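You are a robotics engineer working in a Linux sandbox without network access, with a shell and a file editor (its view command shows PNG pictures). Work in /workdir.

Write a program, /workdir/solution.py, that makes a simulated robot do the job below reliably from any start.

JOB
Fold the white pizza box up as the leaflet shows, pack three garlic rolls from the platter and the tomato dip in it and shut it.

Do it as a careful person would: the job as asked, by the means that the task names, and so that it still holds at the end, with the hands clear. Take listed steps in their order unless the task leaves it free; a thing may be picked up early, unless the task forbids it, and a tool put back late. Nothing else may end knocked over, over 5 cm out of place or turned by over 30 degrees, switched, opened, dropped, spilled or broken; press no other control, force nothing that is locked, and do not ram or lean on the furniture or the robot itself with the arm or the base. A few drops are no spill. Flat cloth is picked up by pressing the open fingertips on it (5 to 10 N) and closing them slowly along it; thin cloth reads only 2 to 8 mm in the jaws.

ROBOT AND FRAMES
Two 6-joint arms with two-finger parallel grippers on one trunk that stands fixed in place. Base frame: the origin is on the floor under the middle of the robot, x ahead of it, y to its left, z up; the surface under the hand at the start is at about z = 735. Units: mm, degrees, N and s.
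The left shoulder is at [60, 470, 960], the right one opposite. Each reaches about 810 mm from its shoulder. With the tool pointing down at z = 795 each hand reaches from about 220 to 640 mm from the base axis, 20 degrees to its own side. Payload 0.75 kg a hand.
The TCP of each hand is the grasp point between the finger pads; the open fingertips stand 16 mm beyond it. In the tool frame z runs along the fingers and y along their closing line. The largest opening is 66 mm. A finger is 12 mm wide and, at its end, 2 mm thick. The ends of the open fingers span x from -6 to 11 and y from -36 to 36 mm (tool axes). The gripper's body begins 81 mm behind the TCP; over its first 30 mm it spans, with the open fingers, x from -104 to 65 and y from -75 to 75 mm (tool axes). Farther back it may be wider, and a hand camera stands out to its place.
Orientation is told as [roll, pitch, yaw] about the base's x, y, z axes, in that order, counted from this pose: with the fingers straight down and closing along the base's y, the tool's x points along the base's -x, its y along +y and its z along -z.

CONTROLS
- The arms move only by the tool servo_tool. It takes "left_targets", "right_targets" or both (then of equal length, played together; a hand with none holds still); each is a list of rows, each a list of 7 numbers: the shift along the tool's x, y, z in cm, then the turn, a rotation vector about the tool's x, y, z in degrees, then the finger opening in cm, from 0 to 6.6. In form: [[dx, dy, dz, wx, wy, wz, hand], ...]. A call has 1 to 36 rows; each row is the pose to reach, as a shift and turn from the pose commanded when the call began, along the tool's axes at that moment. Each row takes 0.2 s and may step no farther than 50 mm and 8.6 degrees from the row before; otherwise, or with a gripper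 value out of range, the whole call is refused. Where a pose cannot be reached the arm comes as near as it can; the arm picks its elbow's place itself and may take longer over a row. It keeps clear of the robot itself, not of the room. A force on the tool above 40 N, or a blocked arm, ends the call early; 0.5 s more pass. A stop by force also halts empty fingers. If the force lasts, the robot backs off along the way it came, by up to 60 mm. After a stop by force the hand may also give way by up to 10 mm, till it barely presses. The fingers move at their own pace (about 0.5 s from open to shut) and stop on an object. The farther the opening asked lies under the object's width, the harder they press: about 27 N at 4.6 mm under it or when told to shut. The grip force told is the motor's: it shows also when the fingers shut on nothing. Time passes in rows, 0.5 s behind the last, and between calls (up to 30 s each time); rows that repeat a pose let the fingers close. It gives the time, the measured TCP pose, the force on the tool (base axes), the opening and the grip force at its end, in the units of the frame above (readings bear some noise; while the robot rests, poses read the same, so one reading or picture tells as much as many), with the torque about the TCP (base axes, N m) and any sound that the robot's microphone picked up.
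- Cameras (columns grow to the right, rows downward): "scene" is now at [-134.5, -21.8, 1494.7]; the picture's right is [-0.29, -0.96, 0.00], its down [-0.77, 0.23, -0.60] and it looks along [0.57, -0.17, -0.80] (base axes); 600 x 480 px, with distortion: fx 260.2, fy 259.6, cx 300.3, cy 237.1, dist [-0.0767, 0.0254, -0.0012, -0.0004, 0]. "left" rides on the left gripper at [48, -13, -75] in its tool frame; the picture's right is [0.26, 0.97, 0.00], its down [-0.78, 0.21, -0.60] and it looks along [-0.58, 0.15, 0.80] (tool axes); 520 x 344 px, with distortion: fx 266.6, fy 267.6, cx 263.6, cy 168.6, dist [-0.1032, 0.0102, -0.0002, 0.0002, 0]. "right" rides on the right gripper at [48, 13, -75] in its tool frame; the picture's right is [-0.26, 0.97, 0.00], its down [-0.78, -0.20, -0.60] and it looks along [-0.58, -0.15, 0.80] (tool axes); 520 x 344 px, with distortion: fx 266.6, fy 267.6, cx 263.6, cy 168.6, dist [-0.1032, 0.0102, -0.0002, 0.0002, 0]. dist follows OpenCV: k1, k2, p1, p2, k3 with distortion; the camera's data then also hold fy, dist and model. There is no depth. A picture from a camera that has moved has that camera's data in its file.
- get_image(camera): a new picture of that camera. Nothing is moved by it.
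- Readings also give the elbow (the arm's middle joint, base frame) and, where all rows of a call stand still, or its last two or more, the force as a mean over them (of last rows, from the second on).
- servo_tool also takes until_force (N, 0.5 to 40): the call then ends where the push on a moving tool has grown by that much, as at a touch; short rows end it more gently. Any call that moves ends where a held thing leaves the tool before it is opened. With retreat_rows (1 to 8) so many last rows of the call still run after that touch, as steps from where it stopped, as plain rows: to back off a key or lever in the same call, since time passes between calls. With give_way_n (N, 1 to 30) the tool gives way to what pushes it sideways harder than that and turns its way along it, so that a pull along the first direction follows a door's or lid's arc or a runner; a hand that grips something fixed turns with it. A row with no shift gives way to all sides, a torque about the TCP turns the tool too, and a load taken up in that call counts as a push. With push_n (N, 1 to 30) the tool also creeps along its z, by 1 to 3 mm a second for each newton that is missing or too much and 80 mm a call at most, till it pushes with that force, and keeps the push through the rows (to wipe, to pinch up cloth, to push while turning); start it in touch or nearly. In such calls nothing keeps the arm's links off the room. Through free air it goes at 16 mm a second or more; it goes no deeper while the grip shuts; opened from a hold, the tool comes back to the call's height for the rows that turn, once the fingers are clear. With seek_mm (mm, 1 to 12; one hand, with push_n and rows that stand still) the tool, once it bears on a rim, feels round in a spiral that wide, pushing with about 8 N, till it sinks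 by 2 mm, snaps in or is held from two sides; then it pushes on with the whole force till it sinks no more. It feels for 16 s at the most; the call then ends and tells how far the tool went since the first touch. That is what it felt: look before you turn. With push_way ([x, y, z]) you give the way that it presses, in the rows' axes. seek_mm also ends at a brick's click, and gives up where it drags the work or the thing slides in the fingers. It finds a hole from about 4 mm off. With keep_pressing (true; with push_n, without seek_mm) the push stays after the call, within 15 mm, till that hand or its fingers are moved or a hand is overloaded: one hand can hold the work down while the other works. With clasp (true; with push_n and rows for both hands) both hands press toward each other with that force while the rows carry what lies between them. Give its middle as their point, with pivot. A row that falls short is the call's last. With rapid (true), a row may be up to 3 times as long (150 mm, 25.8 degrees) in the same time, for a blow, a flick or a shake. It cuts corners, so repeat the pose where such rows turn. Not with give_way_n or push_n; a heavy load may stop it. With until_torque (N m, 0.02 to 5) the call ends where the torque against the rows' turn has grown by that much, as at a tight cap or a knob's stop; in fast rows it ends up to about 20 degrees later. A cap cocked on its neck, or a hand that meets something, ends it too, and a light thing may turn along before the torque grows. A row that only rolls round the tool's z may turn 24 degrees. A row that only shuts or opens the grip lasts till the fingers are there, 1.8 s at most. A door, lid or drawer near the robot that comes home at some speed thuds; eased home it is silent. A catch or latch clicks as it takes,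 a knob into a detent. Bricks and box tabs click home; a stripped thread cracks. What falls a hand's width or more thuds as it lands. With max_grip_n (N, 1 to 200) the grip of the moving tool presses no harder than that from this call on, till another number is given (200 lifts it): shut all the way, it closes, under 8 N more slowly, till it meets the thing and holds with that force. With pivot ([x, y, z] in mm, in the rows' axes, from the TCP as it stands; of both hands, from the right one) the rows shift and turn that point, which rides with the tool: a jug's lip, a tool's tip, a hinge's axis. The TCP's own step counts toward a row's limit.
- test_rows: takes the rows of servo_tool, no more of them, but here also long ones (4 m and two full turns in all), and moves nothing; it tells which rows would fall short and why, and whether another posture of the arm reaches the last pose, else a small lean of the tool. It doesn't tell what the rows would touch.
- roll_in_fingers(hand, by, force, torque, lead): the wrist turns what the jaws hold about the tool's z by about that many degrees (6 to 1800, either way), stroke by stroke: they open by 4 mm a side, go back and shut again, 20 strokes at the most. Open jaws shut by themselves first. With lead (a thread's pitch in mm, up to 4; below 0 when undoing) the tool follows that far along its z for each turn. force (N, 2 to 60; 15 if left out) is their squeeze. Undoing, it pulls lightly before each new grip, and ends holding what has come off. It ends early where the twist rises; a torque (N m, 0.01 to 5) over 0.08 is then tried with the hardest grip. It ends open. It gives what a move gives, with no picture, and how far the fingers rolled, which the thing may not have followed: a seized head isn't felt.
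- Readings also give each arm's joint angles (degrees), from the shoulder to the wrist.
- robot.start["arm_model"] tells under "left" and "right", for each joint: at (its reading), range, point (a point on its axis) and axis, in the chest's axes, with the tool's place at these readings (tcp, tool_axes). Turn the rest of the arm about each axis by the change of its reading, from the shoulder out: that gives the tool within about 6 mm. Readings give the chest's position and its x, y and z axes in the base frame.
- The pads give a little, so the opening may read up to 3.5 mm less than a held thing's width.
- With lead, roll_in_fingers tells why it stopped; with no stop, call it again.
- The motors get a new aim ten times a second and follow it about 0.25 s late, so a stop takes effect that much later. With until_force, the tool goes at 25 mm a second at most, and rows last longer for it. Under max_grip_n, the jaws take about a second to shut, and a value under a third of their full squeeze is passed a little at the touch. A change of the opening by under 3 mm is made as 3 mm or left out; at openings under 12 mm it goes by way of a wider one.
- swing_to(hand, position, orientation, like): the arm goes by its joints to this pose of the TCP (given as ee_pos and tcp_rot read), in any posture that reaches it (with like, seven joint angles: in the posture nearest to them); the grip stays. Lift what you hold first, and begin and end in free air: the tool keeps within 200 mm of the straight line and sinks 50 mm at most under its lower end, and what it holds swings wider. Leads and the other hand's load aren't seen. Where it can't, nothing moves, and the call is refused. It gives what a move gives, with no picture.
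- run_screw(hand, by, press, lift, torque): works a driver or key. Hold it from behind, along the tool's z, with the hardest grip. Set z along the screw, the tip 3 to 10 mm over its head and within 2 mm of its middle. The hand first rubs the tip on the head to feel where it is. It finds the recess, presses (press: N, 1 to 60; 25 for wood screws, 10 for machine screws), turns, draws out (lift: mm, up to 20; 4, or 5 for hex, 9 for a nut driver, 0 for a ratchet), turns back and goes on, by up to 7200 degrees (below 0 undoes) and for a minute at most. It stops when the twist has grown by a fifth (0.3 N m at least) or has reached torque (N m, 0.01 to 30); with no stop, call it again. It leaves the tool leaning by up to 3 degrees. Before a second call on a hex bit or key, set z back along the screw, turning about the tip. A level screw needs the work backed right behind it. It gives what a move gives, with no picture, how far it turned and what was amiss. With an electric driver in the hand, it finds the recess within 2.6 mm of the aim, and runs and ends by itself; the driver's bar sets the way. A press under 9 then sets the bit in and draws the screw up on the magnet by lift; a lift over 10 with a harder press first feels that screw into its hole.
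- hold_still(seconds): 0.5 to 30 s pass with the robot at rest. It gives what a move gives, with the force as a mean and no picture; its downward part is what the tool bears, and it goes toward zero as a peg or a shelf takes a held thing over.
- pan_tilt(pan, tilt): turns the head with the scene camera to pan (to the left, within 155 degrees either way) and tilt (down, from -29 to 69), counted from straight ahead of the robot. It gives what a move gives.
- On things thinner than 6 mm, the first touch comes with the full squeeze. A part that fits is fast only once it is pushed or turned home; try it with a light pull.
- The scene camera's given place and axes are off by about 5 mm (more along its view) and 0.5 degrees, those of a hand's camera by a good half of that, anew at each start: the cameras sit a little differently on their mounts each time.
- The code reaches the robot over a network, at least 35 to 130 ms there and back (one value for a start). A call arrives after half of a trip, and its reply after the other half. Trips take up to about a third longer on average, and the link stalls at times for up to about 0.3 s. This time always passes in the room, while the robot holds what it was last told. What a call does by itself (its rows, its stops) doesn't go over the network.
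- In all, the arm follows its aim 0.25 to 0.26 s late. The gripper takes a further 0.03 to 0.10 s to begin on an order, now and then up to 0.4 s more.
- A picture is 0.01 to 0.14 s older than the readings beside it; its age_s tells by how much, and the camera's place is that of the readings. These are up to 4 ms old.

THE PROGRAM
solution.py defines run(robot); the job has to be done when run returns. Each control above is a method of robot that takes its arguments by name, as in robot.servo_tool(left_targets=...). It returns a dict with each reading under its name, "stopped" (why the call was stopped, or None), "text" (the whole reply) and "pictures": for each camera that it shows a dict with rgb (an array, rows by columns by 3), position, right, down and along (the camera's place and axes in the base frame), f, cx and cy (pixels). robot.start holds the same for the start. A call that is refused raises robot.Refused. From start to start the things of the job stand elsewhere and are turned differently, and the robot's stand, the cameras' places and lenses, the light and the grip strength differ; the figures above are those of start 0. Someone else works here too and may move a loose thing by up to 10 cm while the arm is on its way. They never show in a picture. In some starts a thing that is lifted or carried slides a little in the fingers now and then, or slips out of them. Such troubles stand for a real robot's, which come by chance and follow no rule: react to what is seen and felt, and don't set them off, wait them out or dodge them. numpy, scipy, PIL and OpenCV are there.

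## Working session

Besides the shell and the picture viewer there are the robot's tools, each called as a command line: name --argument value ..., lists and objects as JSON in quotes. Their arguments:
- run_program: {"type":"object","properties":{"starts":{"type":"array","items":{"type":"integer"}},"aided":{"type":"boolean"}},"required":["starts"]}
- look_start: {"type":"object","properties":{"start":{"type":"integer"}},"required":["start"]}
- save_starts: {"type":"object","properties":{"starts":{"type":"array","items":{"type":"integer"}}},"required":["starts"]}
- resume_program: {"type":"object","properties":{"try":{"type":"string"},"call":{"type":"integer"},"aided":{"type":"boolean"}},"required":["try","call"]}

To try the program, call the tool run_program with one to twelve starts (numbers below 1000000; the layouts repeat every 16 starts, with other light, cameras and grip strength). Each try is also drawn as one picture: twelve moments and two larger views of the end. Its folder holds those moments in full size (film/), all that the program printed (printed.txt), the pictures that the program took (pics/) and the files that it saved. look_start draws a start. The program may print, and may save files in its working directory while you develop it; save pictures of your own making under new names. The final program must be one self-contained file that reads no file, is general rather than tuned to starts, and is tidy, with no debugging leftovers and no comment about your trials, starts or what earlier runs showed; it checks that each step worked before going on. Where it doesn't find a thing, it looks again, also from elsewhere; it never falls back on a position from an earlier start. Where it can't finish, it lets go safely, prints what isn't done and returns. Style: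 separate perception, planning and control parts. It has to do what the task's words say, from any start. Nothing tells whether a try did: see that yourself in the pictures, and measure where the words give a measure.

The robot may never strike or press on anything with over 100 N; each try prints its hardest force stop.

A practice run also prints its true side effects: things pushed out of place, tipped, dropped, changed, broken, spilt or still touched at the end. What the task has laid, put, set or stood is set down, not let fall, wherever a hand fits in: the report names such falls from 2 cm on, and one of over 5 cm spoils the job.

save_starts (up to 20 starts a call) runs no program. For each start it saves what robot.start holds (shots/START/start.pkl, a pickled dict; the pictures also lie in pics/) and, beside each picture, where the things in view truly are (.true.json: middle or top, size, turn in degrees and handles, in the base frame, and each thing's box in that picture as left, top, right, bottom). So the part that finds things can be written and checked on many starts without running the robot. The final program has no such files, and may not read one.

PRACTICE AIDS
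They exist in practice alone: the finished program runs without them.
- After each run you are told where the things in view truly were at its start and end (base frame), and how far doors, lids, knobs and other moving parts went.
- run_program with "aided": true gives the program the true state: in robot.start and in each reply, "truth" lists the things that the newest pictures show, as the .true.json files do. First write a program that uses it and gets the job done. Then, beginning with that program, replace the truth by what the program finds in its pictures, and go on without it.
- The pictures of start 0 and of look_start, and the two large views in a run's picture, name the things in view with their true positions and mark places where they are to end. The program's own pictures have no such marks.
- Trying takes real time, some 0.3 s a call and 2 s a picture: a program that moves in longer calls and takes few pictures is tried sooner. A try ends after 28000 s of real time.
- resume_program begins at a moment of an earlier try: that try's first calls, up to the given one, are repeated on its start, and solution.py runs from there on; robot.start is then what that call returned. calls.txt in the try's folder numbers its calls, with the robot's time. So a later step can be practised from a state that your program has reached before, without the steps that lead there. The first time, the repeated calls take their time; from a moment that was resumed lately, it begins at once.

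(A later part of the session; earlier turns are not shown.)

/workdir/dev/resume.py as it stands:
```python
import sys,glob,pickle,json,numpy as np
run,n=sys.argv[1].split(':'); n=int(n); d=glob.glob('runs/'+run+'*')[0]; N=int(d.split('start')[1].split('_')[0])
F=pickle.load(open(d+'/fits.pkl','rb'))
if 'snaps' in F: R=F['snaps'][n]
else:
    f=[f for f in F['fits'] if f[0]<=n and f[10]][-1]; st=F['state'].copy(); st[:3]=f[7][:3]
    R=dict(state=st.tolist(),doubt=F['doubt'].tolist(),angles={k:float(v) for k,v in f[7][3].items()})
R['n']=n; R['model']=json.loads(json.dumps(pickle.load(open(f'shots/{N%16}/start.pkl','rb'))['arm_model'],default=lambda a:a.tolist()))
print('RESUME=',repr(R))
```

```bash
cd /workdir && wc -l src/*.py dev/*.py && cat mk.sh
```

```text
    54 src/a_geom.py
    86 src/b_model.py
   320 src/c_vision.py
   241 src/d_arm.py
   122 src/e_track.py
   327 src/f_skills.py
    19 dev/base.py
    49 dev/ctl0.py
    47 dev/ctl1.py
    63 dev/dry.py
    22 dev/dry2.py
    28 dev/e1.py
    18 dev/e2.py
    24 dev/e3.py
    30 dev/e4.py
    36 dev/e5.py
     5 dev/e6.py
    17 dev/e7.py
    37 dev/fit0.py
    28 dev/fitk.py
    21 dev/g1.py
    79 dev/harness.py
    28 dev/kin.py
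   125 dev/lib.py
    16 dev/mont.py
    19 dev/rect.py
     9 dev/resume.py
    10 dev/t1.py
     8 dev/t2.py
    18 dev/t3.py
    28 dev/t4.py
    21 dev/t5.py
    35 dev/t6.py
    11 dev/t7.py
    18 dev/vis.py
    11 dev/x1.py
     6 dev/x2.py
     3 dev/x3.py
     3 dev/x4.py
    61 dev/x5.py
     4 dev/x6.py
    32 dev/x7.py
  2139 total
# sh mk.sh START|RUN:CALL|- xN : solution.py = src + harness + experiment, then a dry run
s=$1; shift; cat src/*.py dev/harness.py $(for x in "$@"; do echo dev/$x.py; done) > solution.py
case $s in *:*) python3 dev/resume.py $s >> solution.py;; esac
[ "$s" = "-" ] || python3 dev/dry2.py $s
```

```bash
cd /workdir && cat src/a_geom.py src/b_model.py src/d_arm.py
```

```text
import re

import cv2
import numpy as np
from scipy.linalg import block_diag
from scipy.spatial.transform import Rotation

# ----------------------------------------------------------------------------------------------
# Geometry (mm and degrees throughout)
# ----------------------------------------------------------------------------------------------

TABLE = 735.0
EX, EY, UP = np.eye(3)
HANDS = ("left", "right")
TOOL_DOWN = np.diag([-1.0, 1.0, -1.0])


def vec(*values):
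    return np.array(values, float)


def unit(v):
    return np.asarray(v, float) / np.linalg.norm(v)


def cos_sin(angle):
    return np.cos(np.radians(angle)), np.sin(np.radians(angle))


def cross_matrix(v):
    return np.cross(np.eye(3), v)


def turn(rotation_vector):
    """Rotation matrix of a rotation vector."""
    return cv2.Rodrigues(np.radians(np.asarray(rotation_vector, float)))[0]


def turn_of(matrix):
    """Rotation vector of a rotation matrix."""
    return np.degrees(Rotation.from_matrix(matrix).as_rotvec())


def tool_axes(roll_pitch_yaw):
    return Rotation.from_euler("xyz", roll_pitch_yaw, degrees=True).as_matrix() @ TOOL_DOWN


def tool(heading, pitch=0.0):
    """Tool axes with the hand camera facing `heading` and the fingers pitched that way."""
    return turn(UP * heading) @ turn(-EY * pitch) @ TOOL_DOWN


def wrap(angle):
    return (angle + 180.0) % 360.0 - 180.0


# ----------------------------------------------------------------------------------------------
# The box. Its frame lies on the table under the middle of the floor panel, with Y toward the
# front wall and the lid at -Y. Outlines are those of the flat blank.
# ----------------------------------------------------------------------------------------------

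CARD = 3.0


class Panel:
    """A panel of the blank: it hangs on `parent` at the crease through `hinge` and runs along `out`."""

    def __init__(self, parent, hinge, out, outline):
        self.parent = parent
        self.hinge = vec(*hinge, CARD / 2)
        self.out = vec(*out, 0)
        self.axis = np.cross(self.out, UP)
        self.outline = np.array(outline, float)
        if cv2.contourArea(self.outline.astype(np.float32), oriented=True) < 0:
            self.outline = self.outline[::-1]
        self.length = ((self.outline - self.hinge[:2]) @ self.out[:2]).max()


def mirrored(half):
    return list(half) + [(-x, y) for x, y in reversed(half)]


def make_panels():
    panels = {
        "floor": Panel(None, (0, 0), (1, 0), mirrored([(81.5, -81.5), (81.5, 81.3)])),
        "front": Panel("floor", (0, 81.3), (0, 1), mirrored([(82.6, 81.3), (82.6, 134.1)])),
        "top": Panel("front", (0, 134.1), (0, 1), mirrored([(78.5, 134.1), (78.5, 141)])),
        "inner": Panel("top", (0, 141), (0, 1), mirrored([(78.5, 141), (77, 193), (62, 193), (60, 196), (29, 196), (27, 193)])),
        "back": Panel("floor", (0, -81.5), (0, -1), mirrored([(81.3, -81.5), (81.3, -134.5)])),
        "lid": Panel("back", (0, -134.5), (0, -1), mirrored([(77, -134.5), (77, -287.8)])),
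        "flap": Panel("lid", (0, -287.8), (0, -1), mirrored([(72.5, -287.8), (60.5, -331.5)])),
    }
    for s, side in ((1, "far"), (-1, "near")):
        panels[side + " side"] = Panel("floor", (s * 81.5, 0), (s, 0),
                                       [(s * 81.5, -78.3), (s * 135, -78.3), (s * 135, 78.3), (s * 81.5, 78.3)])
        for e, end in ((1, "front"), (-1, "back")):
            ear = [(84.3, 78.3), (132.7, 78.3), (132.7, 120.5), (123, 137.2), (84.3, 137.2)]
            panels[f"{side} {end} ear"] = Panel(side + " side", (s * 108, e * 78.3), (0, e), [(s * x, e * y) for x, y in ear])
        wing = [(77, -138), (94.5, -148), (110, -166.5), (121.5, -188.5), (121.5, -262.5), (77, -281)]
        panels[side + " wing"] = Panel("lid", (s * 77, -210), (s, 0), [(s * x, y) for x, y in wing])
    return panels


PANELS = make_panels()


class Box:
    """Where the box lies and how far each crease is folded."""

    def __init__(self, x, y, yaw, angles=None):
        self.x, self.y, self.yaw = float(x), float(y), float(yaw)
        self.angles = {name: 0.0 for name in PANELS} if angles is None else dict(angles)

    def copy(self):
        return Box(self.x, self.y, self.yaw, self.angles)

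    def but(self, angles):
        return Box(self.x, self.y, self.yaw, {**self.angles, **angles})

    @property
    def axes(self):
        return turn(UP * self.yaw)

    def world(self, point):
        return np.asarray(point, float) @ self.axes.T + vec(self.x, self.y, TABLE)

    def local(self, point):
        return (np.asarray(point, float) - vec(self.x, self.y, TABLE)) @ self.axes

    def frames(self):
        """For each panel the rotation and shift that take its flat points to the base frame."""
        frames = {}
        for name, panel in PANELS.items():
            if panel.parent is None:
                frames[name] = self.axes, vec(self.x, self.y, TABLE)
            else:
                rotation, shift = frames[panel.parent]
                fold = turn(panel.axis * self.angles[name])
                frames[name] = rotation @ fold, rotation @ (panel.hinge - fold @ panel.hinge) + shift
        return frames


# ----------------------------------------------------------------------------------------------
# Control: the soft arms
# ----------------------------------------------------------------------------------------------

JOINTS = [0, 1, 3, 4, 5, 6]
COMPLIANCE = vec(0.5, 0.2, 0.35, 0.8, 0.7, 3.0)      # degrees that each joint gives to a newton metre
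SAG = vec(0.0, 1.85, 1.8, 3.5, 3.5, 0.0)             # degrees that it sinks for a metre of lever
LAG = vec(0.27, 0.68, 0.5, 0.22, 0.26, 0.3)          # degrees that friction keeps it behind its aim
WIDE = 66.0
TIP = vec(3.5, 0, 15.7)


class Pose:
    """A pose of the tool, with the finger opening and the force that it is to exert there."""

    def __init__(self, place, axes, opening, force=(0, 0, 0)):
        self.place, self.axes = np.array(place, float), np.array(axes, float)
        self.opening, self.force = float(opening), np.array(force, float)

    @staticmethod
    def at_tip(tip, axes, opening, finger=0, force=(0, 0, 0)):
        """The pose that has a fingertip (-1 or +1 along the tool's y; 0 for their middle) at `tip`."""
        return Pose(tip - axes @ (TIP + EY * finger * opening / 2), axes, opening, force)

    def tip(self, finger=0):
        return self.place + self.axes @ (TIP + EY * finger * self.opening / 2)

    def but(self, shift=(0, 0, 0), opening=None, force=None):
        return Pose(self.place + shift, self.axes, self.opening if opening is None else opening,
                    self.force if force is None else force)

    def towards(self, other, share):
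        return Pose(self.place + share * (other.place - self.place),
                    self.axes @ turn(share * turn_of(self.axes.T @ other.axes)),
                    self.opening + share * (other.opening - self.opening), self.force + share * (other.force - self.force))

    def steps_to(self, other, step, swing):
        distance, angle = np.linalg.norm(other.place - self.place), np.linalg.norm(turn_of(self.axes.T @ other.axes))
        return max(1, int(np.ceil(max(distance / step, angle / swing) - 1e-6)))


class Chain:
    """The kinematics of one arm."""

    def __init__(self, model, chest):
        self.zero, self.range = np.array(model["at"])[JOINTS], np.array(model["range"])[JOINTS]
        self.points = np.array(model["point"])[JOINTS] + chest
        self.axes = np.array([unit(axis) for axis in np.array(model["axis"])[JOINTS]])
        self.tcp = np.array(model["tcp"]) + chest
        self.tool = Rotation.from_matrix(np.array(model["tool_axes"]).T).as_matrix()
        self.shoulder = self.points[1]

    def forward(self, joints):
        """The tool's place and axes, and a point on each joint's axis with that axis."""
        rotation, shift, points, axes = np.eye(3), np.zeros(3), [], []
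        for point, axis, angle in zip(self.points, self.axes, joints - self.zero):
            points.append(rotation @ point + shift)
            axes.append(rotation @ axis)
            step = turn(axis * angle)
            shift, rotation = shift + rotation @ (point - step @ point), rotation @ step
        return rotation @ self.tcp + shift, rotation @ self.tool, np.array(points), np.array(axes)

    def jacobian(self, joints):
        place, axes, points, directions = self.forward(joints)
        return place, axes, np.r_[np.cross(directions, place - points).T, directions.T]

    def inverse(self, place, axes, joints, margin=0.0):
        """The joint angles near `joints` for a pose, and by how much they miss it. Out of reach, the tool leans."""
        weights = vec(1, 1, 1, 40, 40, 40)
        low, high = self.range[:, 0] + margin * vec(1, 1, 4, 1, 1, 1), self.range[:, 1] - margin
        for _ in range(50):
            now, now_axes, jacobian = self.jacobian(joints)
            miss = np.r_[place - now, np.radians(turn_of(axes @ now_axes.T))] * weights
            jacobian = jacobian * weights[:, None]
            for _ in range(2):
                change = np.linalg.solve(jacobian.T @ jacobian + 20 * np.eye(6), jacobian.T @ miss)
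                jacobian = jacobian * ~((joints <= low) & (change < 0) | (joints >= high) & (change > 0))
            change *= min(1.0, 0.25 / max(np.abs(change).max(), 1e-9))
            before, joints = joints, np.clip(joints + np.degrees(change), low, high)
            if np.abs(joints - before).max() < 0.003:
                break
        return joints, np.linalg.norm(miss)

    def give(self, joints, force, torque=(0, 0, 0)):
        """How far the joints stand from their aim under their own weight and a load on the tool."""
        _, _, jacobian = self.jacobian(joints)
        return SAG * (jacobian[:3].T @ -UP) / 1000 + COMPLIANCE * (jacobian.T @ np.r_[np.asarray(force) / 1000, torque])


class Arm:
    """One arm: its readings, how far its hand truly lies from them, and the aim that it was last given."""

    def __init__(self, name, start):
        self.name = name
        self.chain = Chain(start["arm_model"][name], np.array(start["chest position"]))
        self.offsets, self.shift = np.zeros(6), np.zeros(3)
        self.lag = np.zeros(6)
        self.read(start)
        self.recover_aim(self.reading.opening, False)

    def read(self, reply):
        self.reading = Pose(reply[self.name + "_ee_pos"], tool_axes(reply[self.name + "_tcp_rot"]), reply[self.name + "_gripper_width"])
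        self.joints = self.chain.inverse(self.reading.place, self.reading.axes, np.array(reply[self.name + "_joint angles"])[JOINTS])[0]
        self.force, self.torque = np.array(reply[self.name + "_force"]), np.array(reply[self.name + "_wrist_torque"])
        self.grip = reply[self.name + "_grip_force"]

    @property
    def pose(self):
        """Where the hand truly is."""
        return self.pose_at(self.joints, self.reading.opening)

    def pose_at(self, joints, opening, force=(0, 0, 0)):
        place, axes, _, _ = self.chain.forward(joints + self.offsets)
        return Pose(place + self.shift, axes, opening, force)

    def joints_for(self, pose, near=None):
        joints, miss = self.chain.inverse(pose.place - self.shift, pose.axes, (self.joints if near is None else near) + self.offsets, 3.0)
        return joints - self.offsets, miss

    def calibrate(self, offsets, shift):
        joints = self.joints_for(self.goal)[0]
        self.offsets, self.shift = offsets.copy(), shift.copy()
        self.goal = self.pose_at(joints, self.goal.opening, self.goal.force)

    def aims(self, path):
        """The poses to command so that the soft arm passes through `path`."""
        joints, aims = self.joints_for(self.goal)[0], []
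        for pose in path:
            before, joints = joints, self.joints_for(pose, joints)[0]
            if pose.force[2] > -8:
                self.lag = np.clip(self.lag + 5 * (joints - before), -LAG, LAG)
            place, axes, _, _ = self.chain.forward(joints - self.chain.give(joints, -pose.force) + self.lag + self.trim)
            aims.append(Pose(place, axes, pose.opening))
        return aims

    def rows(self, aims):
        start = self.aim
        return [[*map(float, start.axes.T @ (aim.place - start.place) / 10), *map(float, turn_of(start.axes.T @ aim.axes)),
                 float(np.clip(aim.opening, 0, WIDE)) / 10] for aim in aims]

    def recover_aim(self, opening, let_go):
        """After a call that ended off its last row: reckon the aim from the readings."""
        joints = self.joints if let_go else self.joints - self.chain.give(self.joints, self.force, self.torque) + self.lag
        self.trim = np.zeros(6)
        self.aim = Pose(*self.chain.forward(joints)[:2], opening)
        self.goal = self.pose.but(opening=opening)

    def miss(self):
        """How far the fingertips stand from their goal."""
        return self.goal.tip() - self.pose.tip()

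    def anchor(self):
        """In free air: go on from where the hand has got to, and take what it has missed into the coming aims."""
        aimed = self.chain.inverse(self.aim.place, self.aim.axes, self.joints)[0]
        self.trim = np.clip(aimed - self.joints + self.chain.give(self.joints, np.zeros(3)) - self.lag, -2.5, 2.5)
        self.goal = self.pose.but(opening=self.goal.opening)


class Motion:
    """Plays paths of true poses on the robot."""

    def __init__(self, robot, start):
        self.robot = robot
        self.arms = {name: Arm(name, start) for name in HANDS}
        self.stopped, self.clicks = None, 0

    def take(self, reply):
        for arm in self.arms.values():
            arm.read(reply)
        self.stopped = reply["stopped"]
        self.clicks += str(reply.get("sound") or "").count("click")

    def play(self, step=30.0, swing=6.5, hold=0, left=None, right=None, carrying=False, **options):
        """Move one hand or both through their poses. Gives whether they got through."""
        paths = {}
        for name, poses in (("left", left), ("right", right)):
            if poses:
                paths[name] = []
                for a, b in zip([self.arms[name].goal, *poses], poses):
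                    count = a.steps_to(b, step, swing)
                    paths[name] += [a.towards(b, (i + 1) / count) for i in range(count)]
                paths[name] += [poses[-1]] * hold
        while paths:
            plans = {name: self.eased(self.arms[name], path) for name, path in paths.items()}
            length = min(max(map(len, plans.values())), 36)
            parts = {name: (plan + plan[-1:] * length)[:length] for name, plan in plans.items()}
            reply = self.robot.servo_tool(**{name + "_targets": self.arms[name].rows([aim for _, aim in part])
                                             for name, part in parts.items()}, **options)
            self.take(reply)
            stop = self.stopped or ""
            for name, part in parts.items():
                self.arms[name].goal, self.arms[name].aim = part[-1]
            if stop or "out of reach" in reply["text"]:
                self.recover(parts, "measured one" in stop)
                if carrying or "left the tool" not in stop:
                    self.stopped = stop or "out of reach"
                    return False
                length = min(int(re.search(r"row (\d+)", stop + " row 36").group(1)), length)
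                plans = {name: plan + plan[-1:] * (length + 1 - len(plan)) for name, plan in plans.items()}
            paths = {name: [pose for pose, _ in plan[length:]] for name, plan in plans.items() if plan[length:]}
        return True

    def recover(self, moved, let_go):
        """After a stop. If the robot has dropped its aims, a hand that was at rest gets its own again."""
        for name, arm in self.arms.items():
            goal = arm.goal
            if name in moved or let_go:
                arm.recover_aim(arm.aim.opening, let_go)
            if name not in moved and let_go:
                plan = self.eased(arm, [goal])
                self.take(self.robot.servo_tool(**{name + "_targets": arm.rows([aim for _, aim in plan])}))
                arm.goal, arm.aim = plan[-1]

    @staticmethod
    def eased(arm, path):
        """Pairs of pose and aim, with further rows wherever the aims lie too far apart."""
        plan, last = [], arm.aim
        for pose, aim in zip(path, arm.aims(path)):
            count = last.steps_to(aim, 48, 8.3)
            plan += [(pose, last.towards(aim, (i + 1) / count)) for i in range(count)]
            last = aim
        return plan

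    def move(self, arm, poses, **options):
        return self.play(**{arm.name: poses}, **options)

    def insist(self, arm, poses, **options):
        """As `move`, for a way out of touch: after a stop, go on to the last pose."""
        return any(self.move(arm, part, **options) for part in (poses, poses[-1:], poses[-1:]))

    def settle(self, arm, pose, within=1.5, tries=3):
        """Go to a pose in free air, and correct till the fingertips stand there."""
        for _ in range(tries):
            arm.anchor()
            if np.linalg.norm(pose.tip() - arm.pose.tip()) < within:
                break
            if not self.move(arm, [pose], step=15):
                return False
        return True
```

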